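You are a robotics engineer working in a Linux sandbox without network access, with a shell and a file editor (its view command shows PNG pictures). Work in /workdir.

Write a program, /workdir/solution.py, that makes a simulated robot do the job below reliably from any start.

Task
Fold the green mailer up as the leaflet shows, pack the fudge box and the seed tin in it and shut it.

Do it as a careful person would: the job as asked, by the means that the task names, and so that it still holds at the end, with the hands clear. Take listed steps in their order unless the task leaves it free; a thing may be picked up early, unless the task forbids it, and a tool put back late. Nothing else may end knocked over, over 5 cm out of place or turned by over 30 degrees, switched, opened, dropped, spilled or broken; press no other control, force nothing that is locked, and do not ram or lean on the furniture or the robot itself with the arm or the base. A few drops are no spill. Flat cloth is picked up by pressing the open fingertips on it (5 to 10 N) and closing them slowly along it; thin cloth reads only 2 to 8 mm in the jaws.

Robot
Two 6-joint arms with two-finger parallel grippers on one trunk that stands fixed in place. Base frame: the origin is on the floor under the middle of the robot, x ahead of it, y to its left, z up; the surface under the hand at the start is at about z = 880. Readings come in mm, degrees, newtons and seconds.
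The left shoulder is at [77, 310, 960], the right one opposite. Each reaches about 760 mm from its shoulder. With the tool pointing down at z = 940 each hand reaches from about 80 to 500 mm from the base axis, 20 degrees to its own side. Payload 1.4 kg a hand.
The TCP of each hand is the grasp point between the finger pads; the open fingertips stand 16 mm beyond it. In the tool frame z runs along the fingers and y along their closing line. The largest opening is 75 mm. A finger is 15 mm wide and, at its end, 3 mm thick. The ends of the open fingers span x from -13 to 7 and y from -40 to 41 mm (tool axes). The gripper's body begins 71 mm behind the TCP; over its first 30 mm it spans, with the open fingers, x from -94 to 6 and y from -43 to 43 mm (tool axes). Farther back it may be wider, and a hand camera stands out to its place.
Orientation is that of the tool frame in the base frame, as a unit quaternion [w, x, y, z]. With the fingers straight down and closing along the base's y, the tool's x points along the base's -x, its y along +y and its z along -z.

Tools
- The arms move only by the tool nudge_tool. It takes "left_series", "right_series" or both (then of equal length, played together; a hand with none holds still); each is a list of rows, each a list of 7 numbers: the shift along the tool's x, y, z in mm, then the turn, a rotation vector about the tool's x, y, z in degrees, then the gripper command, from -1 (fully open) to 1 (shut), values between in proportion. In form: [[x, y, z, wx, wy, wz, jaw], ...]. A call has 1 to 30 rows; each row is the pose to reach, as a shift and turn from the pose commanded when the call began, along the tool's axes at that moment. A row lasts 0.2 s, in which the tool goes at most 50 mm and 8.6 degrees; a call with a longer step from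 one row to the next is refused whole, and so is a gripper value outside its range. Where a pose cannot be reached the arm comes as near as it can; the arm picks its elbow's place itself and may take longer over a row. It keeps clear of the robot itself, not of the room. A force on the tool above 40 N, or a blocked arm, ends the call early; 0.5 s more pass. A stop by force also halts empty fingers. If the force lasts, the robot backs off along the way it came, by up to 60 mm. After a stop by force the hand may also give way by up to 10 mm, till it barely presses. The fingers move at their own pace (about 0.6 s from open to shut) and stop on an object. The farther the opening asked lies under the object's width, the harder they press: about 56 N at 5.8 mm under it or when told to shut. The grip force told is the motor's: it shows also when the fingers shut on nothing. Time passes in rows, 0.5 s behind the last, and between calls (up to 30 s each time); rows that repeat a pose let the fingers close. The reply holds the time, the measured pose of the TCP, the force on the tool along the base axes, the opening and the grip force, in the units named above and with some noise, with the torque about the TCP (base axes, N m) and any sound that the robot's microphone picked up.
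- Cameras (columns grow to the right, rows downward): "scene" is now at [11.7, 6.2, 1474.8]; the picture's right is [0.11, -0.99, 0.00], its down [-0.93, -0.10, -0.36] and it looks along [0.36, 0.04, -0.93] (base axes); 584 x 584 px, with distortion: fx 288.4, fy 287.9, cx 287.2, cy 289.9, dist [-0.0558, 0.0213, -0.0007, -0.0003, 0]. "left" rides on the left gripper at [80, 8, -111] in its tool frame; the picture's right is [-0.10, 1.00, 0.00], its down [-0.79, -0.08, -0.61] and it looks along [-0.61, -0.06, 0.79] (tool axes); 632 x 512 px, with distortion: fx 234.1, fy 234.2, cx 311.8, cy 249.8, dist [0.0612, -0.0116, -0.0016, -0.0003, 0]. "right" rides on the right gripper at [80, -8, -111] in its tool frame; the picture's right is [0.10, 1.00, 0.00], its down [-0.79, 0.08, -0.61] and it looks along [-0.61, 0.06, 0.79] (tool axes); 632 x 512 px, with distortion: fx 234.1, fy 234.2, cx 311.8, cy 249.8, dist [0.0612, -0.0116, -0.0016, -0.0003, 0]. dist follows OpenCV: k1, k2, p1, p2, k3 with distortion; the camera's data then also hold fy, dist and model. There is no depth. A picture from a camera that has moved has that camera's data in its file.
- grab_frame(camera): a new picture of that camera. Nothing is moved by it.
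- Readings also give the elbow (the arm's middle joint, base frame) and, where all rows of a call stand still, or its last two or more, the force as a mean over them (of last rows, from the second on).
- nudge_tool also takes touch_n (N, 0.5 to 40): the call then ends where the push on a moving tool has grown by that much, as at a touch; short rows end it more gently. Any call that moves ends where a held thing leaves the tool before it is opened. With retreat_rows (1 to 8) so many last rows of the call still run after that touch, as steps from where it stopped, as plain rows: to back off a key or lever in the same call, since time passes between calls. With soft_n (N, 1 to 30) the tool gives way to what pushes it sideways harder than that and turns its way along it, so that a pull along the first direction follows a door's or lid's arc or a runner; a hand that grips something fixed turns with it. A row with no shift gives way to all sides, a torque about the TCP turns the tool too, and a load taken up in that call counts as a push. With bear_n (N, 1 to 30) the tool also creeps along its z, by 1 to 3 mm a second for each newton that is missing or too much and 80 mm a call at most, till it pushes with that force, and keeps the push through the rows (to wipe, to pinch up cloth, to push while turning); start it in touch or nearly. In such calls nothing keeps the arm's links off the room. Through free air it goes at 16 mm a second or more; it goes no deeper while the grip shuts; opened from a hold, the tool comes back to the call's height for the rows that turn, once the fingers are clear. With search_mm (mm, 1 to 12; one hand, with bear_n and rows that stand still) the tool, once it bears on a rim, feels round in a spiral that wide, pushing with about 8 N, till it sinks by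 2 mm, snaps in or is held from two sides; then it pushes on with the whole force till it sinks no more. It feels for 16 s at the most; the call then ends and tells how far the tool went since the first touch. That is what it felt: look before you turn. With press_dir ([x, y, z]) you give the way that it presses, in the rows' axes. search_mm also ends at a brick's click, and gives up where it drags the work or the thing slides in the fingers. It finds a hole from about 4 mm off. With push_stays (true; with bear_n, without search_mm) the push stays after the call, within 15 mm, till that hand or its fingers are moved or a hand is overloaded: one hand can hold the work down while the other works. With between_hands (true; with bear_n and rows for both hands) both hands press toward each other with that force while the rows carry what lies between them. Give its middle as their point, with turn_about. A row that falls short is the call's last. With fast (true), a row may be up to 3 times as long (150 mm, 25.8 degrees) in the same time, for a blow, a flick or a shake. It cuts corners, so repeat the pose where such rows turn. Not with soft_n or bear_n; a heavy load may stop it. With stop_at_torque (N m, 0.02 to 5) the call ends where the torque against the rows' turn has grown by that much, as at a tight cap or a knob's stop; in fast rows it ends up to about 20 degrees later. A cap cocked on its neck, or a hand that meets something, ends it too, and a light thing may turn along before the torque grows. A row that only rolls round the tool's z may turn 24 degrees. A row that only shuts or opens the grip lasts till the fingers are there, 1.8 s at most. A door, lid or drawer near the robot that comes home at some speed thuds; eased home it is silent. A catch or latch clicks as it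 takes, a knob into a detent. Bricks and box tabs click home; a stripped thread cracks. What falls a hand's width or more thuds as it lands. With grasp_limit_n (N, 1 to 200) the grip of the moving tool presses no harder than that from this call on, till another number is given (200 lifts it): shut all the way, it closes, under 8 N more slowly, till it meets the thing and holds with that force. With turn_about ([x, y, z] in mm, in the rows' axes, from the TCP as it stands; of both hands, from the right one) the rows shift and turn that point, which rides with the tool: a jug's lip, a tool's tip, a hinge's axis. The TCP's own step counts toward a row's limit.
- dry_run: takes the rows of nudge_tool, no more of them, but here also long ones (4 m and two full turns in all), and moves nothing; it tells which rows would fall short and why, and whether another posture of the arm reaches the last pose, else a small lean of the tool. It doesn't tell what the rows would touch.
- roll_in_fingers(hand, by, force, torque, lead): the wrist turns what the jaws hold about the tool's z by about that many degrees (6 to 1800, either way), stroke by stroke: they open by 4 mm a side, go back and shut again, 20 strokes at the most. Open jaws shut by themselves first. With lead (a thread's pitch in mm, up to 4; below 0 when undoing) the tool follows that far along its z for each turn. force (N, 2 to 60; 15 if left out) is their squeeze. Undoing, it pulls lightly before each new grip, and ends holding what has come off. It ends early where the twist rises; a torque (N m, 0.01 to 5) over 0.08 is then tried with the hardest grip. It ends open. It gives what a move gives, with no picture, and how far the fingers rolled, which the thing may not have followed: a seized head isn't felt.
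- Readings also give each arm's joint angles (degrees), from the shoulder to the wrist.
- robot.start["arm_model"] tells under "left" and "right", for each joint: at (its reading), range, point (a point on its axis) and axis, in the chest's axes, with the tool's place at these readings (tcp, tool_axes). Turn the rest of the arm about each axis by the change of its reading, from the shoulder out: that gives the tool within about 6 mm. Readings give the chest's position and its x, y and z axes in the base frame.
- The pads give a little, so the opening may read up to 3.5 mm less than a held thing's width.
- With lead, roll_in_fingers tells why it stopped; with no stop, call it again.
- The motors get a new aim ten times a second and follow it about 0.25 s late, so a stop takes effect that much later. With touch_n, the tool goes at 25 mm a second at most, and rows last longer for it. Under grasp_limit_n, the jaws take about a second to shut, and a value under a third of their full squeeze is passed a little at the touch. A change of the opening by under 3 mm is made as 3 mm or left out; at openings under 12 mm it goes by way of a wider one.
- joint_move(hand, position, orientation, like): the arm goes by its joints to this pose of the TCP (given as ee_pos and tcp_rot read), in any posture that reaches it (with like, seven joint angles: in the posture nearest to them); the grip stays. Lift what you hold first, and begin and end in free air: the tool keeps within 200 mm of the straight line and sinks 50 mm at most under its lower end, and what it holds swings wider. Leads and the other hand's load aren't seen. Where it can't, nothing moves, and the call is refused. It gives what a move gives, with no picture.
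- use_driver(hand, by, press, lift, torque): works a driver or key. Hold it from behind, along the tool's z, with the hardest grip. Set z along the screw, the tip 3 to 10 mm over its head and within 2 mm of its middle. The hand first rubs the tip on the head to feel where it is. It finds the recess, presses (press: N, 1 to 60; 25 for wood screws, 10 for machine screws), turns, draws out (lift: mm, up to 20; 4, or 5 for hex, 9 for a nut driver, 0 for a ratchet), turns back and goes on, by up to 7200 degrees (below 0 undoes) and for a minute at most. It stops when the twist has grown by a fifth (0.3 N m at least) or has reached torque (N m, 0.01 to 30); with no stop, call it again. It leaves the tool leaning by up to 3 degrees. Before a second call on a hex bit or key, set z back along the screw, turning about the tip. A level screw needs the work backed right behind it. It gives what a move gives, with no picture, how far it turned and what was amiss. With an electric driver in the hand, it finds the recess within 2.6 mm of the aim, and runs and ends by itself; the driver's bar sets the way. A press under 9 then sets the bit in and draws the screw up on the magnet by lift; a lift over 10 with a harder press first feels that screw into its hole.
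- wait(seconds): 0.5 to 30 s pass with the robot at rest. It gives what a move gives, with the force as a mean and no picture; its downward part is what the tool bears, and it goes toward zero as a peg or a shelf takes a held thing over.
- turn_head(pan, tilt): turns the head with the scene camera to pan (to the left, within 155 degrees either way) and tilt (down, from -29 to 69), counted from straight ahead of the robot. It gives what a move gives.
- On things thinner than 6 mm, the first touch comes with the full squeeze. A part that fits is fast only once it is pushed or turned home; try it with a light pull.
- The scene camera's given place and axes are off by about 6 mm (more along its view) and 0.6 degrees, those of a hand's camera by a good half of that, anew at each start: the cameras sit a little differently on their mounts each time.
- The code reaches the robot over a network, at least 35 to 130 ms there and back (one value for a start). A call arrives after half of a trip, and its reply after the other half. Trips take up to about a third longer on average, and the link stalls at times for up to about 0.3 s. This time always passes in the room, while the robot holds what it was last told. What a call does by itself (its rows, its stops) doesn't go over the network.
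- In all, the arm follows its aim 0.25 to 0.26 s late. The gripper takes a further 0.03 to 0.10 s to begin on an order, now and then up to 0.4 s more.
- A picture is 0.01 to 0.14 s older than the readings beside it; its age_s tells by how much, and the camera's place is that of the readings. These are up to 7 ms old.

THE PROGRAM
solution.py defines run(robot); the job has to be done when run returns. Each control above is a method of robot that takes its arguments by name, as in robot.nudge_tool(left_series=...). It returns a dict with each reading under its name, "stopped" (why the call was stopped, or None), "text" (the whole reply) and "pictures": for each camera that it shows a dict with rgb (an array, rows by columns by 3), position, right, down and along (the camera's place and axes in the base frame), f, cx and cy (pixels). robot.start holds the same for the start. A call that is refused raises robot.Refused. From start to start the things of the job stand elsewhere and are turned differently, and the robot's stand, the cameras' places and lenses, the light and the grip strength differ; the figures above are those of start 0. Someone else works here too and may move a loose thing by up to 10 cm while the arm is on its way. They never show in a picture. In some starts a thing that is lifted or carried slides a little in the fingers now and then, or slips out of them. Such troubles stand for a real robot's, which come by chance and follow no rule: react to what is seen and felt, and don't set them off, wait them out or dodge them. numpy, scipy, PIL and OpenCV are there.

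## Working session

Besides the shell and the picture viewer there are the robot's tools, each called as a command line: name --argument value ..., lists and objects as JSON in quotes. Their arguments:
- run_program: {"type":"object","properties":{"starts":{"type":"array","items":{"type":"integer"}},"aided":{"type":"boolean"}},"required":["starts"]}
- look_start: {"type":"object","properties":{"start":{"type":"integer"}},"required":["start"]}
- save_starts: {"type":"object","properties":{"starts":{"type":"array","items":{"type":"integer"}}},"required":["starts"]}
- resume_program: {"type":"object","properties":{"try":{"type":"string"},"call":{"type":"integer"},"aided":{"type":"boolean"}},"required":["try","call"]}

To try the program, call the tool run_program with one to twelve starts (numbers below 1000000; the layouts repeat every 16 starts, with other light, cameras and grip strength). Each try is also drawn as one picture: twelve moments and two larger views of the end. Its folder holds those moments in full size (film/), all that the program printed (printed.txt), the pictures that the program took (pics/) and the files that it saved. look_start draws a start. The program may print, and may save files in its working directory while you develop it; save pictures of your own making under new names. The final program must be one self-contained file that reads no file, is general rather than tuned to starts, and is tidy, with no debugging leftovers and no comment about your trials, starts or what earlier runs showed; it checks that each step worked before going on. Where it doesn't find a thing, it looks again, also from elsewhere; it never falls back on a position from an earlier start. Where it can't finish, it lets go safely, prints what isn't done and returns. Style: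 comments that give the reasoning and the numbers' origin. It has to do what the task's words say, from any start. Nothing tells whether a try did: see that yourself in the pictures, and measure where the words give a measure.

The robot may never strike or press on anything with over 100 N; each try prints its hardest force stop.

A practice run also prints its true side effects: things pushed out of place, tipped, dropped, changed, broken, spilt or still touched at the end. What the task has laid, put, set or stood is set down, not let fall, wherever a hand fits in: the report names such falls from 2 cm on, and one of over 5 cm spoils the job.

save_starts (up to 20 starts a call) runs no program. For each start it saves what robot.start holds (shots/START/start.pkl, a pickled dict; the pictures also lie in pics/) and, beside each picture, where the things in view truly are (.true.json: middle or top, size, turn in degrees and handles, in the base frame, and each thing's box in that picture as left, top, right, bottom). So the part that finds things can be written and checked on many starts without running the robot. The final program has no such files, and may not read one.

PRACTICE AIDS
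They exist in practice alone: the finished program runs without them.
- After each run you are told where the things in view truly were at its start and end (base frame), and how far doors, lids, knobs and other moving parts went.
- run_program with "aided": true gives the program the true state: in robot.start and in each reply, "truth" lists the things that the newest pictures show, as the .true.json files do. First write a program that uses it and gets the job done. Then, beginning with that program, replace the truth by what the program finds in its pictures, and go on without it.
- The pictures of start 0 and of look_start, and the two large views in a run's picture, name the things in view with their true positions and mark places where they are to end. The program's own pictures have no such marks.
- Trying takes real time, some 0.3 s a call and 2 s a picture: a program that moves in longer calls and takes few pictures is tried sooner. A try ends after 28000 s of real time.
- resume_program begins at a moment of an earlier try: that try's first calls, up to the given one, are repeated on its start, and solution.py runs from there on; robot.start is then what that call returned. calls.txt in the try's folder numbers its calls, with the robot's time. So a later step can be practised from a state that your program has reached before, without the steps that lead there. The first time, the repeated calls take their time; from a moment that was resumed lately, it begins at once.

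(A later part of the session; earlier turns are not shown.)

```bash
cd /workdir; wc src/*; ls dev | head -100; ls runs | tail -20
```

```text
  112   482  3367 src/a_geometry.py
  155  1129  7951 src/b_arm.py
  102   587  4767 src/c_mailer.py
  302  2109 15721 src/d_vision.py
  189  1231 10249 src/e_motion.py
  794  4965 42668 src/f_job.py
 1654 10503 84723 total
c1.pkl
c2.pkl
c5.pkl
c6.pkl
c7.pkl
camlib.py
clear.py
core.py
e_.py
ed.py
fake.py
fing.py
fit0.py
fit1.py
fviews.pkl
g1.py
g1x.py
g2.py
g2x.py
g3.py
g4.py
g5.py
g6.py
gcases.pkl
geo.py
k1.pkl
k1.py
k2.py
kin.py
lab.py
lg
mk.py
mont.py
mot.py
o1.py
o10.py
o11.pkl
o11.py
o12.py
o13.py
o14.pkl
o14.py
o15.py
o16.py
o17.py
o18.py
o19.py
o2.py
o20.py
o21.py
o3.pkl
o3.py
o4.py
o5.py
o6.py
o7.py
o8.py
o9.py
off.py
old
opt.py
p1.py
p2.py
p3.py
pcases.pkl
plan.py
plan_views.py
probe1.py
probe2.py
setup.py
sm
steps.py
stiff.py
tips.py
top.py
tr.py
tv.py
vis.py
wrap.py
x1.py
x2.py
062_start14
062_start2
062_start3
062_start5
062_start8
063_start8
064_start8
065_start8
066_start16
066_start17
066_start18
066_start19
066_start20
066_start22
066_start23
066_start26
066_start27
066_start29
066_start30
066_start31
```

```bash
cd /workdir; cat src/d_vision*
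```

```text
# ------------------------------------------------------------------------------------ vision

# (G - R) / (G + R + 20) is about 0.2 on the card, -0.14 on the wood and 0 on the grey robot,
# in light and in shade. An edge between card and wood is therefore never the robot's.
GREEN, WOOD = 0.08, -0.045


def camera_pose(picture):
    axes = np.array([picture['right'], picture['down'], picture['along']], float).T
    return pose(Rotation.from_matrix(axes).as_matrix(), picture['position'])


class View:
    """A picture and the pose of the camera that took it."""

    def __init__(self, picture):
        self.rgb = picture['rgb'].astype(np.float32)
        self.pose = camera_pose(picture)
        self.focal = np.array([picture['f'], picture['fy']])
        self.centre = np.array([picture['cx'], picture['cy']])
        self.lens = picture['dist']
        red, green, blue = np.moveaxis(self.rgb, 2, 0)
        self.green = gaussian_filter((green - red) / (green + red + 20), 0.6)
        # The goods are told by comparing with the wood, which takes out light and colour cast. The
        # cream box has 2.4 times its blue (the board 1.2), the tin 1.4 to 3 times its yellowness.
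        wood, yellow = self.green < WOOD, (green - blue) / (green + blue + 20)
        self.goods = {'fudge box': blue > 1.6 * np.median(blue[wood]),
                      'seed tin': (yellow > 1.3 * np.median(yellow[wood])) & (self.green < 0.03)}
        self.wood = wood & ~np.any(list(self.goods.values()), axis=0)
        self.votes = (self.green > GREEN).astype(np.float32) - (self.green < WOOD)
        # Without the pixels next to an edge, a fit that is a hair off costs nothing.
        self.sure = np.trunc(cv2.blur(self.votes, (3, 3)) * 1.01)

    def project(self, points, camera=None):
        c = apply(inv(self.pose if camera is None else camera), points)
        depth = np.maximum(c[..., 2], 20)
        x, y = c[..., 0] / depth, c[..., 1] / depth
        k1, k2, p1, p2, k3 = self.lens
        r2 = np.minimum(x * x + y * y, 4)  # the polynomial folds back outside the picture
        radial = 1 + r2 * (k1 + r2 * (k2 + r2 * k3))
        return self.centre + self.focal * np.stack(
            [x * radial + 2 * p1 * x * y + p2 * (r2 + 2 * x * x),
             y * radial + p1 * (r2 + 2 * y * y) + 2 * p2 * x * y], -1)

    def from_above(self, image, centre, cell, count):
        """An image of this view as it falls on the level plane through centre (rows along y)."""
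        steps = np.arange(-count, count + 1) * cell
        x, y = np.meshgrid(steps, steps)
        pixels = self.project(centre + np.stack([x, y, 0 * x], -1)).astype(np.float32)
        return cv2.remap(image, pixels[..., 0], pixels[..., 1], cv2.INTER_LINEAR)

    def mask(self, box):
        mask = np.zeros(self.green.shape, np.uint8)
        for frame, panel in zip(box.frames(), PANELS.values()):
            rim = self.project(apply(frame, panel.rim))
            cv2.fillPoly(mask, [np.round(rim * 8).astype(np.int32)], 1, shift=3)
        return mask

    def agreement(self, box):
        """Green pixels less wood pixels inside the box's outline, as square mm at its distance."""
        scale = np.linalg.norm(box.pose[:3, 3] - self.pose[:3, 3]) / self.focal[0]
        return float(self.sure[self.mask(box) > 0].sum()) * scale**2

    def outline(self, box, reach):
        """Match the box's outline with steps from green to wood within reach pixels of it.
        Returns, for each match, its panel, its point on it, the pixel and the normal there."""
        rows = []
        for k, (frame, panel) in enumerate(zip(box.frames(), PANELS.values())):
            # Cut edges are brown, so the green ends at the rim of the face that the camera sees.
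            facing = np.sign(apply(inv(frame), self.pose[:3, 3])[2] - CARD / 2)
            rim = panel.rim + facing * CARD / 2 * Z
            pixel = self.project(apply(frame, rim))
            along = self.project(apply(frame, rim + panel.along)) - pixel
            normal = facing * along[:, ::-1] * [-1, 1]
            normal /= np.linalg.norm(normal, axis=1, keepdims=True) + 1e-9
            ahead = apply(inv(self.pose) @ frame, rim)[:, 2] > 40
            rows.append(np.column_stack([np.full(len(rim), k), rim, pixel, normal])[ahead])
        rows = np.vstack(rows)

        def scan(image, rows, steps, **options):
            at = rows[:, None, 4:6] + rows[:, None, 6:] * steps[:, None]
            return map_coordinates(image, [at[..., 1], at[..., 0]], **options)

        covered = scan(self.mask(box), rows, np.array([-3, 2.5, 4.5]), order=0, cval=2)
        rows = rows[(covered == [1, 0, 0]).all(1)]
        steps = np.arange(-reach - 3, reach + 3.1, 0.5)
        g = scan(self.green, rows, steps, order=1)
        is_edge = (g[:, :-12] > GREEN) & (np.minimum(g[:, 12:], g[:, 9:-3]) < WOOD)
        drop, steps = (g[:, 4:-8] - g[:, 8:-4]) * is_edge, steps[6:-6]
        best = (drop * (1 - 0.3 * np.abs(steps) / reach)).argmax(1)
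        # The middle of the drop, to a fraction of a pixel.
        weight = np.maximum(drop - drop[np.arange(len(rows)), best, None] / 2, 0)
        weight *= np.abs(steps - steps[best, None]) < 2
        found = (drop.max(1) > 0.05) & (best > 0) & (best < len(steps) - 1)
        rows, weight = rows[found], weight[found]
        pixel = rows[:, 4:6] + rows[:, 6:] * (weight @ steps / weight.sum(1))[:, None]
        return rows[:, 0].astype(int), rows[:, 1:4], pixel, rows[:, 6:]


def search(view, votes, start, faces, half, angles, cell):
    """Slide a thing from the pose start by up to half mm and turn it by each angle, for the best
    match of its faces with the votes (1 on it, -1 beside it). Returns score and pose."""
    eye, centre = view.pose[:3, 3], start[:3, 3]
    size, extra = int(1.2 * np.abs(np.vstack(faces)).max() / cell) + 8, int(half / cell)
    seen = view.from_above(votes, centre, cell, size + extra)
    best = (-1, start)
    for angle in angles:
        trial = start @ level(0, 0, 0, angle)
        shape = np.zeros((2 * size + 1,) * 2, np.uint8)
        for face in faces:
            rays = apply(trial, face) - eye
            cast = eye + rays * (centre[2] - eye[2]) / rays[:, 2:] - centre
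            cv2.fillPoly(shape, [np.round((cast[:, :2] / cell + size) * 8).astype(np.int32)], 1,
                         shift=3)
        template = 2 * shape.astype(np.float32) - cv2.dilate(shape, np.ones((11, 11)))
        scores = cv2.matchTemplate(seen, template, cv2.TM_CCORR) / np.abs(template).sum()
        _, score, _, (i, j) = cv2.minMaxLoc(scores)
        if score > best[0]:
            best = (score, shift([(i - extra) * cell, (j - extra) * cell, 0]) @ trial)
    return best


def search_box(view, box, half, angles, cell=5):
    faces = [apply(folded(name, box.folds), panel.corners) for name, panel in PANELS.items()]
    score, found = search(view, view.votes, box.pose, faces, half, angles, cell)
    return score, Box(found, box.folds)


def fit_box(views, box, slide, bends, slack, reaches=(12, 8, 5, 3, 3)):
    """Fit the box's outline to the views. slide (mm, mm, degrees), bends (degrees, by crease) and
    slack (mm, degrees) say how far box, creases and cameras may be from where they are thought
    to be. The views' poses are corrected in place. Returns the box, the number of matches and the
    covariance of the last camera's pose."""
    names = list(bends)
    spread = np.concatenate([slide, list(bends.values()), np.tile(np.repeat(slack, 3), len(views))])
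    cameras = [view.pose for view in views]
    x = np.zeros(len(spread))

    def unpack(x):
        p = x * spread
        folds = {name: box.folds.get(name, 0) + d for name, d in zip(names, p[3:])}
        nudges = p[3 + len(names):].reshape(-1, 6)
        return box.slid(*p[:3]).bent(folds), [C @ from_six(d) for C, d in zip(cameras, nudges)]

    def misses(x):
        trial, poses = unpack(x)
        frames = np.array(trial.frames())
        out = []
        for view, camera, (panel, point, pixel, normal) in zip(views, poses, matches):
            points = np.einsum('nij,nj->ni', frames[panel, :3, :3], point) + frames[panel, :3, 3]
            out.append(((view.project(points, camera) - pixel) * normal).sum(1))
        return np.concatenate(out)

    fitted = box
    for reach in reaches:
        matches = [view.outline(fitted, reach) for view in views]
        miss = misses(x)
        slopes = np.column_stack([(misses(x + 1e-3 * e) - miss) / 1e-3 for e in np.eye(len(x))])
        step = np.zeros(len(x))
        for _ in range(6):
            # Neighbouring matches err together, so each counts as good to 1.5 pixels only.
            weight = 1 / (1 + ((miss + slopes @ step) / (reach / 4))**2) / 1.5**2
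            information = (slopes.T * weight) @ slopes + np.eye(len(x))
            step = -np.linalg.solve(information, (slopes.T * weight) @ miss + x)
        x += step
        fitted, poses = unpack(x)
        for view, camera in zip(views, poses):
            view.pose = camera
    covariance = np.linalg.inv(information) * np.outer(spread, spread)
    return fitted, int((np.abs(misses(x)) < 1.5).sum()), covariance[-6:, -6:]


def track(views, box, guesses):
    """The box as the views (the scene's first) show it now. guesses are sets of fold angles that
    it may have come to, the likeliest first. Each is fitted, and the best fit counts."""
    spans = {name: [folds.get(name, 0) for folds in guesses] for name in PANELS}
    spans = {name: (min(span), max(span)) for name, span in spans.items() if np.ptp(span) > 0}
    bends = {name: 8 if name in spans else 2.5 for name in PANELS}
    cameras = [view.pose for view in views]

    def fit(trial):
        for view, camera in zip(views, cameras):
            view.pose = camera
        if trial.folds.get('base', 0) < 3:
            return fit_box(views, trial.bent({'base': 0}), (8, 8, 3), {**bends, 'base': 0}, (1, 0.15))[0]
        return fit_box(views, trial, (8, 8, 3), bends, (1, 0.15))[0]

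    def score(trial, guess):
        # Where the pictures are silent, 3 square mm a degree decide for the guess.
        return (sum(view.agreement(trial) for view in views)
                - 3 * sum(abs(trial.folds.get(name, 0) - guess.get(name, 0)) for name in spans))

    fits = []
    for guess in guesses:
        trial = Box(box.pose, guess)
        # It normally moves by a few mm, but someone may have pushed it by up to 100 mm.
        here = search_box(views[0], trial, 5, [0])[0]
        elsewhere, found = search_box(views[0], trial, 120, np.arange(-24, 25, 4))
        trial = fit(found if elsewhere > here + 0.06 else trial)
        if spans:
            for name, (low, high) in spans.items():
                angles = [trial.folds[name], *np.arange(low - 6, high + 19, 4)]
                trial = max((trial.bent({name: angle}) for angle in angles),
                            key=lambda trial: score(trial, guess))
            trial = fit(trial)
        fits.append((score(trial, guess) - 400 * len(fits), trial))
    return max(fits, key=lambda fit: fit[0])[1]


GOODS = {'fudge box': np.array([105, 50, 20]), 'seed tin': np.array([80, 52, 19])}
BOARD = 9  # height of the board that the goods lie on
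SQUARE = np.array([(1, 1), (-1, 1), (-1, -1), (1, -1)])


def find_good(view, name, near, half):
    """The pose of a good's middle, at the height of the pose near and within half mm of it."""
    own = view.goods[name].astype(np.uint8)
    # The print on the lids is some 4 mm wide; fill it in.
    blot = int(6 * view.focal[0] / np.linalg.norm(near[:3, 3] - view.pose[:3, 3])) // 2 * 2 + 3
    votes = 2 * cv2.morphologyEx(own, cv2.MORPH_CLOSE, np.ones((blot, blot))).astype(np.float32) - 1
    faces = [np.insert(SQUARE, axis, end, axis=1) * GOODS[name] / 2
             for axis in range(3) for end in (-1, 1)]
    rough = search(view, votes, near, faces, half, np.arange(-90, 90, 10), 4)[1]
    score, found = search(view, votes, rough, faces, 9, np.arange(-9, 10, 1.5), 1.5)
    return found if score > 0.5 else None


class Table:
    """Where the table top is bare or lies under the mailer, as the scene camera shows it."""

    CELL, COUNT = 4, 180

    def __init__(self, view, box):
        self.centre = box.pose[:3, 3]
        bare = view.from_above(view.wood | view.mask(box), self.centre, self.CELL, self.COUNT)
        # Knots in the wood and blurred edges are narrower than any thing.
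        bare = cv2.morphologyEx(bare, cv2.MORPH_CLOSE, np.ones((5, 5)))
        # The robot's shoulder plate hides what is nearer than x = 225. Nothing stands there.
        bare[:, :self.COUNT + int((225 - self.centre[0]) / self.CELL)] = 1
        self.map = cv2.distanceTransform(bare, cv2.DIST_L2, 5) * self.CELL

    def room(self, points):
        """The least distance from these points to another thing or to the table's edge."""
        cells = (points - self.centre)[:, 1::-1] / self.CELL + self.COUNT
        return map_coordinates(self.map, cells.T, order=1).min()


FINGERTIPS = np.array([[5.9, -39.4, 15], [5.9, 39.4, 15]])  # the open tips as the camera sees them


def find_fingertips(views, mount):
    """Pixels of the two tips: what stays grey in all views while the table behind it changes."""
    colour = np.mean([np.abs(view.rgb[..., 1] - view.rgb[..., 0]) for view in views], 0)
    tips = []
    for guess in views[0].project(FINGERTIPS, mount):
        left, top = np.round(guess).astype(int) - 16
        patch = cv2.resize(colour[top:top + 33, left:left + 33], None, fx=4, fy=4)
        grey = patch < np.percentile(patch, [5, 70]).mean()
        labels = cv2.connectedComponents(grey.astype(np.uint8))[1]
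        ys, xs = np.nonzero(labels == np.bincount(labels[grey]).argmax())
        tips.append([left + (xs[ys < ys.min() + 8].mean() + 0.5) / 4 - 0.5,
                     top + ys.min() / 4 - 0.5])
    return np.array(tips)


def calibrate(shots, box):
    """Find each arm's errors from its camera's views of the flat blank and of its own fingertips.
    shots maps an arm to its views. Returns the blank as both arms together place it."""
    sightings, tips = [], {}
    for arm, views in shots.items():
        tips[arm] = find_fingertips(views, arm.mount)
        for view in views:
            read = view.pose
            found = search_box(view, box, 70, np.arange(-8, 9, 2), cell=4)[1]
            view.pose = box.pose @ inv(found.pose) @ read
            _, count, covariance = fit_box([view], box, (0, 0, 0), {}, (15, 4), (14, 8, 4, 3, 3))
            if count > 90:
                # No arm model is better than about 0.5 mm and 0.1 degrees.
                covariance += np.diag(np.repeat([0.5, 0.1], 3)**2)
                weight = np.linalg.cholesky(np.linalg.inv(covariance)).T
                sightings.append((arm, read, inv(view.pose) @ box.pose, weight))
        if sum(sighting[0] is arm for sighting in sightings) < 2:
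            raise Trouble(f'the {arm.name} camera does not see the blank well enough')

    def misses(x):
        out = [x]
        for arm, errors in zip(shots, x[4:].reshape(-1, 15)):
            arm.errors = errors * arm.SPREAD
            seen = shots[arm][0].project(FINGERTIPS, arm.mount @ from_six(arm.errors[9:]))
            out.append((seen - tips[arm]).ravel() / 0.5)
        for arm, read, blank_in_camera, weight in sightings:
            out.append(weight @ to_six(blank_in_camera @ inv(blank(x)) @ arm.true_camera(read)))
        return np.concatenate(out)

    def blank(x):
        return box.pose @ level(*x[:4] * [30, 30, 30, 5])

    x = least_squares(misses, np.zeros(4 + 15 * len(shots)), loss='soft_l1', f_scale=2).x
    misses(x)  # leaves the best errors in the arms
    return Box(blank(x), {})
```

```bash
cd /workdir; cat src/a_geometry.py src/b_arm.py src/c_mailer.py src/e_motion.py
```

```text
"""Fold the green roll-end mailer, pack the fudge box and the seed tin in it, and shut it.

The order is the leaflet's: front and back wall up, the four ears in, each side rolled over its
ears until the tabs click, the goods in, wings and tuck flap in, lid down.

The flat blank, whose shape is known, first serves to calibrate the arms and cameras. From then
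on its outline is fitted in the pictures before every step (where does it lie?) and after it (did
the fold take?). Creases keep only about 55 % of a bend, so most are folded well past their goal.

Units are mm, degrees and N. A pose is a 4 x 4 matrix. The box frame has its origin on the table
under the middle of the base, u to the right, v toward the lid and z up.
"""
import re
from itertools import product
from typing import NamedTuple

import cv2
import numpy as np
from scipy.ndimage import gaussian_filter, map_coordinates
from scipy.optimize import least_squares
from scipy.spatial import cKDTree
from scipy.spatial.transform import Rotation


class Trouble(Exception):
    """A step cannot be done, or did not work although it was repeated."""


# ---------------------------------------------------------------------------------- geometry

U, V, Z = np.eye(3)


def sind(angle):
    return np.sin(np.radians(angle))


def cosd(angle):
    return np.cos(np.radians(angle))


def pose(rotation, position):
    T = np.eye(4)
    T[:3, :3], T[:3, 3] = rotation, position
    return T


def shift(vector):
    return pose(np.eye(3), vector)


def turn(axis, angle):
    """Rotation matrix about a unit axis."""
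    x, y, z = axis
    K = np.array([[0, -z, y], [z, 0, -x], [-y, x, 0]])
    return np.eye(3) + sind(angle) * K + (1 - cosd(angle)) * K @ K


def about(point, axis, angle):
    """The motion that turns about the line through a point."""
    R = turn(axis, angle)
    return pose(R, point - R @ point)


def inv(T):
    return pose(T[:3, :3].T, -T[:3, :3].T @ T[:3, 3])


def apply(T, points):
    return np.asarray(points, float) @ T[:3, :3].T + T[:3, 3]


def to_six(T):
    """A pose as shift and rotation vector, the form of a row of nudge_tool."""
    return np.concatenate([T[:3, 3], Rotation.from_matrix(T[:3, :3]).as_rotvec(degrees=True)])


def from_six(six):
    return pose(Rotation.from_rotvec(six[3:], degrees=True).as_matrix(), six[:3])


def apart(A, B):
    """Distance and angle between two poses."""
    return np.linalg.norm(to_six(inv(A) @ B).reshape(2, 3), axis=1)


def between(A, B, share):
    return A @ from_six(share * to_six(inv(A) @ B))


def level(x, y, z, yaw):
    return pose(turn(Z, yaw), [x, y, z])


def yaw_of(T):
    return np.degrees(np.arctan2(T[1, 0], T[0, 0]))


def leaning(inward, backward, azimuth):
    """Axes of the right tool in the box frame. The fingers point down, tilted toward the box's
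    middle and toward the lid. The camera rides inward (azimuth 0), in front (-90) or outward."""
    across = np.cross(-Z, [-sind(inward) / cosd(inward), sind(backward) / cosd(backward), -1])
    slope = np.linalg.norm(across)
    tilt = turn(across / (slope + 1e-12), np.degrees(np.arctan(slope)))
    return tilt @ turn(Z, -azimuth) @ turn(V, 180)


def to_block(points, low, high):
    """Distance of points from a block that is square to the axes."""
    return np.linalg.norm(np.maximum(np.maximum(low - points, points - high), 0), axis=-1)


# -------------------------------------------------------------------------------------- arms

TIP = 16  # the fingertips stand this far beyond the TCP
OPEN = 75


class Aim(NamedTuple):
    """Where a hand is truly to be, its opening and the force that it is to exert."""
    pose: np.ndarray
    gap: float
    force: np.ndarray = np.zeros(3)

    def moved(self, motion):
        return self._replace(pose=motion @ self.pose)

    def withdrawn(self, back, up=0):
        """Drawn back along the fingers and lifted, pressing on nothing."""
        return Aim(shift(up * Z) @ self.pose @ shift(-back * Z), self.gap)

    def opened(self, gap):
        return self._replace(gap=gap)

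    def pressing(self, force):
        return self._replace(force=np.asarray(force, float))


class Arm:
    """Kinematics of one arm, and the difference between where it is read and where it is."""

    # Joints of the left arm at the angles HOME, and their ranges, from the robot's arm model.
    HOME = np.array([0, 0, 90, 0, 90, 0])
    POINTS = np.array([[60, 300, 919.1], [80, 300, 960], [80, 300, 1224],
                       [325, 300, 1284], [399, 300, 1284], [434.3, 300, 1284]])
    AXES = np.array([[0, 0, -1], [0, 1, 0], [0, 1, 0], [0, 1, 0], [0, 0, 1], [-1, 0, 0]])
    LOW = np.array([-148, -88, 2, -88, 2, -118])
    HIGH = np.array([173, 118, 175, 88, 178, 118])
    # N m per radian, from how far the hand stays behind its command under a known push.
    STIFFNESS = np.array([330, 330, 190, 20, 13, 10])
    # Sag that the motors do not see, in degrees per metre of the hand's lever. This and the tilt
    # of the mount in placed() belong to the arm's build and were measured with its camera.
    SAG = np.array([0, 1.14, 0.65, 4.5, 6.46, 0])
    # Usual size of what calibrate() finds: offsets of the six joints, a shift of the whole arm,
    # and the shift and turn of the camera on its mount.
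    SPREAD = np.array([.6, .4, .5, 2.5, 1.3, 1.9, 2.5, 1.5, 1, 2, 2, 3.2, .25, .25, .2])

    def __init__(self, name, start):
        self.name = name
        self.side = 1 if name == 'left' else -1
        self.errors = np.zeros(15)
        self.command = self.read(start)
        self.mount = inv(self.command) @ camera_pose(start['pictures'][name])
        self.aim = Aim(self.true_pose(self.command), OPEN)
        self.adrift = True  # command is a reading, which is some mm off what the robot holds

    def read(self, reply):
        w, x, y, z = reply[self.name + '_tcp_rot']
        return pose(Rotation.from_quat([x, y, z, w]).as_matrix(), reply[self.name + '_ee_pos'])

    def chain(self, angles):
        """Tool poses, joint points and joint axes for rows of joint angles."""
        angles = np.atleast_2d(angles) - self.HOME
        T = np.tile(np.eye(4), (len(angles), 1, 1))
        points, axes = [], []
        for point, axis, q in zip(self.POINTS * [1, self.side, 1],
                                  self.AXES * [self.side, 1, self.side], angles.T):
            points.append(T[:, :3, :3] @ point + T[:, :3, 3])
            axes.append(T[:, :3, :3] @ axis)
            joint = np.tile(np.eye(4), (len(angles), 1, 1))
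            joint[:, :3, :3] = Rotation.from_rotvec(np.outer(q, axis), degrees=True).as_matrix()
            joint[:, :3, 3] = point - joint[:, :3, :3] @ point
            T = T @ joint
        tool = pose(turn(V, 90), [565.3, 300 * self.side, 1240])
        return T @ tool, np.stack(points, 1), np.stack(axes, 1)

    def solve(self, T):
        """Joint angles for a tool pose, and the degrees left to the nearest limit (< 0: none)."""
        x, z = T[:3, 0], T[:3, 2]
        wrist = T[:3, 3] - 44 * x - 166.3 * z - [60, 300 * self.side, 960]
        heading = np.arctan2(wrist[1], wrist[0])
        ahead = np.array([np.cos(heading), np.sin(heading), 0])
        across = np.array([-ahead[1], ahead[0], 0])
        # Joints 2 to 4 are parallel: a two-link arm in the upright plane through the wrist.
        pitch = np.arctan2(-z[2], z @ ahead)
        out = np.hypot(wrist[0], wrist[1]) - 20 - 74 * np.cos(pitch)
        up = wrist[2] + 74 * np.sin(pitch)
        upper, fore, reach = 264, np.hypot(245, 60), np.hypot(out, up)
        bend = np.arccos(np.clip((reach**2 - upper**2 - fore**2) / (2 * upper * fore), -1, 1))
        q2 = np.arctan2(out, up) - np.arctan2(fore * np.sin(bend), upper + fore * np.cos(bend))
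        q3 = bend + np.arctan2(60, 245)
        q4 = (pitch - q2 - q3 + 1.5 * np.pi) % (2 * np.pi) - np.pi
        q5 = np.pi / 2 + self.side * np.arcsin(np.clip(z @ across, -1, 1))
        x0 = -ahead * np.sin(pitch) - Z * np.cos(pitch)
        roll = np.arctan2(-T[:3, 1] @ x0, x @ x0)
        q = np.degrees([-self.side * heading, q2, q3, q4, q5, -self.side * roll])
        return q, min((q - self.LOW).min(), (self.HIGH - q).min(), (upper + fore - reach) / 1.5)

    def torques(self, q, point, force):
        """Joint torques (N m) of a force at a point that is given in the tool frame."""
        (T,), (points,), (axes,) = self.chain(q)
        return np.cross(axes, apply(T, point) - points) @ force / 1000

    def offsets(self, q):
        return self.errors[:6] + self.SAG * self.torques(q, [-44, 0, -110], -Z)

    def placed(self):
        """Where the arm as a whole truly stands. The joint offsets are made up for at one
        posture, hand down in front of the shoulder, so the tool is read rightly there."""
        posture = np.array([0, 20, 80, 80, 90, 0])
        read, true = self.chain([posture, posture + self.errors[:6]])[0][:, :3, 3]
        return shift(self.errors[6:9] + [-0.5, 0, 2.8] + read - true) @ about(read, V, -1.13)

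    def true_pose(self, read):
        q = self.solve(read)[0]
        return self.placed() @ self.chain(q + self.offsets(q))[0][0]

    def true_camera(self, read_camera):
        return self.true_pose(read_camera @ inv(self.mount)) @ self.mount @ from_six(self.errors[9:])

    def angles_for(self, aim):
        """The joint angles to command, and the degrees left to a limit. The joints are soft, so
        a force is had by aiming past the spot."""
        q, margin = self.solve(inv(self.placed()) @ aim.pose)
        q += np.degrees(self.torques(q, TIP * Z, aim.force) / self.STIFFNESS) - self.offsets(q)
        return q, min(margin, (q - self.LOW).min(), (self.HIGH - q).min())

    def command_for(self, aim):
        q, margin = self.angles_for(aim)
        if margin < -1:
            raise Trouble(f'the {self.name} hand cannot reach')
        return self.chain(q)[0][0]

    def balls(self, angles, gap, load=()):
        """Centres (for each row of angles) and radii of balls that cover hand and forearm."""
        fingers = [(x, side * (gap / 2 + half), z, half + 5) for side in (-1, 1)
                   for x, z, half in ((-1, 10, 2), (-4, -6, 4), (-9, -24, 8), (-16, -46, 12))]
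        rack = [(x, y, -84, 19) for x in (-79, -56, -32, -9) for y in (-29, 0, 29)]
        rest = [(-44, 0, -115, 33), (-44, 0, -145, 33), (10, 0, -135, 12), (45, 0, -135, 14),
                (87, 8 * self.side, -121, 24)]
        hand = np.array(fingers + rack + rest + list(load), float)
        T, joints, _ = self.chain(angles)
        on_hand = hand[:, :3] @ T[:, :3, :3].transpose(0, 2, 1) + T[:, None, :3, 3]
        on_arm = [joints[:, 4]] + [joints[:, 3] + t * (joints[:, 2] - joints[:, 3])
                                   for t in (0, .2, .4, .6, .8)]
        return (np.concatenate([on_hand, np.stack(on_arm, 1)], 1),
                np.concatenate([hand[:, 3], [40, 45, 38, 38, 38, 38]]))


def self_clearance(centres, radii, other):
    """Room of each ball beyond the 38 mm that the robot keeps from its own shoulder plate and
    from the balls of its other arm."""
    to_plate = to_block(centres, np.array([-81, -420, 873]), np.array([145, 420, 893]))
    to_other = np.linalg.norm(centres[..., None, :] - other[0], axis=-1) - other[1]
    return np.minimum(to_plate, to_other.min(-1)) - radii - 38


# ------------------------------------------------------------------------------------ mailer

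CARD = 2.9  # thickness


class Panel:
    """One stiff piece of the blank: the crease that joins it to its parent, and its outline."""

    def __init__(self, parent, hinge, axis, outline):
        self.parent, self.hinge, self.axis = parent, np.array([*hinge, CARD / 2]), axis
        corners = np.array(outline, np.float32)
        if cv2.contourArea(corners, oriented=True) < 0:
            corners = corners[::-1].copy()
        rim, along = [], []
        for a, b in zip(corners, np.roll(corners, -1, axis=0)):
            length = np.linalg.norm(b - a)
            count = int(length / 6) + 1
            rim += [a + (b - a) * (k + 0.5) / count for k in range(count)]
            along += [(b - a) / length] * count
        (u0, v0), (u1, v1) = corners.min(0), corners.max(0)
        grid = [p for p in product(np.arange(u0 + 4, u1, 9), np.arange(v0 + 4, v1, 9))
                if cv2.pointPolygonTest(corners, (float(p[0]), float(p[1])), False) > 0]
        self.corners, self.rim, self.cloud = (
            np.insert(np.array(p, float), 2, CARD / 2, axis=1) for p in (corners, rim, rim + grid))
        self.along = np.insert(np.array(along, float), 2, 0, axis=1)


def die_cut():
    """The panels as they lie flat, measured in hand-camera pictures. Parents come first."""
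    def whole(half):
        return half + [(-u, v) for u, v in half[::-1]]

    notch = [(4, -120.8), (9, -124.8), (11, -131)]
    panels = {
        # While the back wall is bent but little, the lid outweighs the base and tips it up.
        'base': Panel(None, (0, 66.5), -U, whole([(108.4, -66.5), (108.4, 66.5)])),
        'front': Panel('base', (0, -66.5), -U, whole(notch + [(105, -131), (105, -66.5)])),
        'back': Panel('base', (0, 66.5), U, whole([(105, 66.5), (105, 131.5)])),
        'lid': Panel('back', (0, 131.5), U, whole([(97.3, 131.5), (97.3, 261.5)])),
        'flap': Panel('lid', (0, 261.5), U,
                      whole([(91.7, 261.5), (91.7, 301), (86, 315), (71, 322)]))}
    for side, sign in (('left', -1), ('right', 1)):
        for name, parent, outline in (
                ('front ear', 'front',
                 [(105, -129.3), (143, -126.3), (167, -112.7), (167, -69.7), (105, -69.7)]),
                ('back ear', 'back',
                 [(105, 69.7), (167, 69.7), (167, 113), (143, 126.7), (105, 129.6)]),
                ('outer wall', 'base',
                 [(108.4, -67.6), (173.4, -67.6), (173.4, 67.6), (108.4, 67.6)]),
                ('wall top', side + ' outer wall',
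                 [(173.4, -63.3), (180, -63.3), (180, 63.3), (173.4, 63.3)]),
                ('inner wall', side + ' wall top',
                 [(180, -63), (243.2, -60.4), (243.2, 60.4), (180, 63)]),
                ('wing', 'lid', [(97.3, 135.3), (112, 139.7), (125.2, 149.7), (136, 162.5),
                                 (152.5, 189.5), (152.5, 236.7), (97.3, 255.6)])):
            panels[f'{side} {name}'] = Panel(parent, (sign * outline[0][0], 0), -sign * V,
                                             [(sign * u, v) for u, v in outline])
    return panels


PANELS = die_cut()
SIDE = ('outer wall', 'wall top', 'inner wall')


def folded(name, folds):
    """The motion that takes a panel from the flat blank to where these fold angles put it."""
    if name is None:
        return np.eye(4)
    panel = PANELS[name]
    return folded(panel.parent, folds) @ about(panel.hinge, panel.axis, folds.get(name, 0))


class Box(NamedTuple):
    """The mailer's pose on the table and the angle of each crease (0: flat)."""
    pose: np.ndarray
    folds: dict

    def frames(self):
        frames = {None: self.pose}
        for name, panel in PANELS.items():
            frames[name] = frames[panel.parent] @ about(panel.hinge, panel.axis,
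                                                        self.folds.get(name, 0))
        return [frames[name] for name in PANELS]

    def cloud(self):
        return np.vstack([apply(F, p.cloud) for F, p in zip(self.frames(), PANELS.values())])

    def bent(self, folds):
        return Box(self.pose, {**self.folds, **folds})

    def slid(self, du, dv, angle):
        return Box(self.pose @ level(du, dv, 0, angle), self.folds)

    def aim(self, arm, tip, axes, gap=0, force=(0, 0, 0)):
        """An aim from the point between the fingertips, the tool's axes and a force in the box
        frame. They are written for the right hand and mirrored for the left one."""
        mirror = np.array([-arm.side, 1, 1])
        axes = mirror[:, None] * axes * [1, -arm.side, 1]
        return Aim(self.pose @ pose(axes, mirror * tip - TIP * axes[:, 2]), gap,
                   self.pose[:3, :3] @ (mirror * force))


# ------------------------------------------------------------------------------------ motion

def plan_route(arm, first, last, room):
    """Rows of joint angles from first to last that keep the hand's balls 28 mm from everything,
    or less near the two ends. room gives each ball's clearance for rows of angles."""
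    lever = np.array([7, 7, 6, 5, 3.5, 2.5])  # mm that a degree of each joint moves the hand
    at_first, at_last = room(np.array([first, last]))

    def trace(via, step):
        corners = np.vstack([first, via, last])
        way = np.cumsum(np.r_[0, np.linalg.norm(np.diff(corners, axis=0) * lever, axis=1) + 1e-6])
        along = np.linspace(0, way[-1], int(way[-1] / step) + 3)
        return np.column_stack([np.interp(along, way, q) for q in corners.T]), along

    def judge(via):
        angles, along = trace(via, 22)
        gain = 0.2 * along[:, None]
        wanted = np.minimum(28, np.minimum(at_first + gain, at_last + gain[::-1]))
        short = np.maximum(wanted - room(angles), 0).max(1)
        return along[-1] + 2 * (short**2).sum(), short.max(), via

    # Three corners are shaken at random: now as detours of the tool, now as small changes.
    rng = np.random.default_rng(0)
    ends = arm.chain([first, last])[0]
    cost, short, via = judge(first + np.outer([.2, .5, .8], last - first))
    for k in range(1200):
        if short < 4 and (k == 0 or k > 330):
            break
        if k % 400 < 120:
            shares = np.sort(rng.choice([0, .25, .5, .75, 1], 3))
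            detours = rng.uniform([-130, -60, 0], [40, 60, 150]) * rng.random((3, 1))
            trial = [arm.solve(shift(d) @ between(*ends, s))[0] for s, d in zip(shares, detours)]
        else:
            corners = np.vstack([first, via, last])
            straighter = ((corners[:-2] + corners[2:]) / 2 - via) * rng.random(6)
            shake = rng.normal(size=6) * rng.choice([12, 35, 90]) / lever
            trial = via + (shake if k % 2 else straighter) * rng.choice([0, .5, 1], size=(3, 1))
        cost, short, via = min((cost, short, via), judge(np.clip(trial, arm.LOW + 4, arm.HIGH - 4)),
                               key=lambda verdict: verdict[0])
    if short > 18:
        raise Trouble(f'there is no free way for the {arm.name} hand')
    return trace(via, 4)[0]


class Body:
    """The robot: moves its two arms round the mailer and takes its pictures."""

    def __init__(self, robot):
        self.robot, self.reply = robot, robot.start
        self.left, self.right = self.arms = [Arm(name, robot.start) for name in ('left', 'right')]
        self.scene_error = np.eye(4)
        # Until it is found, only the height counts: that of an ordinary table.
        self.box = Box(level(400, 150, 740, -90), {})

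    def other(self, arm):
        return self.right if arm is self.left else self.left

    def width(self, arm):
        return self.reply[arm.name + '_width']

    def upward_force(self, arm):
        return self.reply[arm.name + '_force'][2]

    def lag(self, arm):
        """How far the fingertips stand off their aim; in free air the height is good to 1 mm."""
        return apply(arm.true_pose(arm.read(self.reply)), TIP * Z) - apply(arm.aim.pose, TIP * Z)

    def picture(self, camera):
        return View(self.robot.grab_frame(camera=camera)['pictures'][camera])

    def view(self, arm=None):
        """A picture of an arm's camera or of the scene camera, from where that truly is."""
        view = self.picture(arm.name if arm else 'scene')
        view.pose = arm.true_camera(view.pose) if arm else view.pose @ self.scene_error
        return view

    def ease(self, stance):
        """The least room that the aims of a stance (by arm) leave: degrees to a joint's limit, or
        mm to the robot itself, or from the table to all of the hand behind the fingers."""
        rooms, balls = [], {arm: (np.zeros((1, 3)), 0) for arm in self.arms}
        for arm, aim in stance.items():
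            angles, margin = arm.angles_for(aim)
            (centres,), radii = arm.balls(angles, aim.gap)
            balls[arm] = centres, radii
            rooms += [margin - 5, (centres[:, 2] - radii)[8:].min() - self.box.pose[2, 3]]
        return min(rooms + [self_clearance(*balls[arm], balls[self.other(arm)]).min()
                            for arm in stance])

    def choose(self, options, stances, least=-5, ample=10):
        """The first option whose stances leave ample room, or else the one that leaves most. The
        room may be a little below 0, because the balls are about 5 mm bigger than the hand."""
        best, most = None, least
        for option in options:
            room = np.inf
            for stance in stances(option):
                room = min(room, self.ease(stance))
                if room <= most:
                    break
            else:
                best, most = option, room
                if most > ample:
                    break
        if best is None:
            raise Trouble('it is out of reach')
        return best

    def play(self, rows, **options):
        """Send rows of aims (by arm); the shorter series holds its last aim."""
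        count = max(map(len, rows.values()))
        rows = {arm: aims + aims[-1:] * (count - len(aims)) for arm, aims in rows.items()}
        commands = {arm: [arm.command_for(aim) for aim in aims] for arm, aims in rows.items()}
        for first in range(0, count, 30):
            part = range(first, min(first + 30, count))
            self.reply = self.robot.nudge_tool(**options, **{
                arm.name + '_series': [[*to_six(inv(arm.command) @ commands[arm][k]).tolist(),
                                        float(1 - 2 * rows[arm][k].gap / OPEN)] for k in part]
                for arm in rows})
            for arm in rows:
                arm.aim, arm.command = rows[arm][part[-1]], commands[arm][part[-1]]
            if self.reply['stopped'] or 'out of reach' in self.reply['text']:
                # The robot now counts its rows from where the hands have got to.
                for arm in rows:
                    arm.command, arm.adrift = arm.read(self.reply), True
                    arm.aim = Aim(arm.true_pose(arm.command), arm.aim.gap)
                # Jaws that slide along a panel look to the robot as if they had lost it.
                slid = re.search(r'row (\d+) .*held thing left', self.reply['text'])
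                if not slid:
                    raise Trouble(self.reply['stopped'] or 'a hand fell short of its aim')
                done = first + int(slid[1]) - 1
                return self.move({arm: aims[done:] for arm, aims in rows.items()}, **options)

    def move(self, ways, step=20, swing=7, hold=0, **options):
        """Take each arm straight through its aims, by at most step mm and swing degrees in a row
        (0.2 s), and stay for hold rows. An aim's opening is asked for all the way to it."""
        rows = {arm: [] for arm in ways}
        for arm, aims in ways.items():
            for last, aim in zip([arm.aim] + aims, aims):
                span = apart(arm.command_for(last), arm.command_for(aim))
                count = int((span / [step, swing]).max()) + 1
                rows[arm] += [Aim(between(last.pose, aim.pose, share), aim.gap,
                                  last.force + share * (aim.force - last.force))
                              for share in np.arange(1, count + 1) / count]
        count = max(map(len, rows.values())) + hold
        self.play({arm: aims + aims[-1:] * (count - len(aims)) for arm, aims in rows.items()},
                  **options)

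    def travel(self, arm, goal, load=()):
        """Take a hand through free air to a goal. load: balls that cover what it carries."""
        cloud = cKDTree(self.box.cloud()[::3])
        other = self.other(arm)
        (others,), other_radii = other.balls(other.solve(other.aim.pose)[0], other.aim.gap)
        gap = max(self.width(arm), goal.gap)

        def room(angles):
            centres, radii = arm.balls(angles, gap, load)
            # Besides the mailer: the goods on the table (30 mm high), and the room to the right
            # of the table and behind the work, where the counter and the leaflet stand.
            to_things = np.min([cloud.query(centres, distance_upper_bound=90)[0],
                                centres[..., 2] - self.box.pose[2, 3] - 30,
                                to_block(centres, [-999, -999, 0], [999, -470, 960]),
                                to_block(centres, [680, -999, 0], [999, 999, 1000])], axis=0)
            to_self = self_clearance(centres, radii, (others[::2], other_radii[::2]))
            return np.minimum(to_things - radii, to_self + 13)

        arm.command_for(goal)  # raises if it is out of reach
        poses = arm.chain(plan_route(arm, arm.solve(arm.aim.pose)[0], arm.solve(goal.pose)[0],
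                                     room))[0]
        # Fast rows of up to 70 mm and 17 degrees, with a soft start and end.
        way = np.cumsum([0] + [(apart(*pair) / [70, 17]).max() for pair in zip(poses, poses[1:])])
        time = np.linspace(0, 1, int(way[-1] * 1.25) + 3)[1:-1]
        stations = way[-1] * (0.55 * time + 0.45 * (1 - np.cos(np.pi * time)) / 2)
        rows = [Aim(poses[k], goal.gap) for k in np.searchsorted(way, stations)]
        self.play({arm: rows + [goal] * 2}, fast=True)
        if arm.adrift:
            # Only this call takes a pose outright, so it brings the two commands together again.
            x, y, z, w = Rotation.from_matrix(arm.command[:3, :3]).as_quat().tolist()
            self.reply = self.robot.joint_move(
                hand=arm.name, position=arm.command[:3, 3].tolist(), orientation=[w, x, y, z],
                like=self.reply[arm.name + '_joint angles'])
            arm.adrift = False

    def release(self, arm, gap=38):
        """Stop pressing, open the jaws and draw the hand back along its fingers."""
        loose = Aim(arm.aim.pose, max(gap, arm.aim.gap))
        back, up = self.choose([(60, 5), (45, 25), (20, 50), (0, 5)],
                               lambda way: [{arm: loose.withdrawn(*way)}])
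        self.move({arm: [loose] * 3 + [loose.withdrawn(back, up)]}, step=25, grasp_limit_n=200)
```

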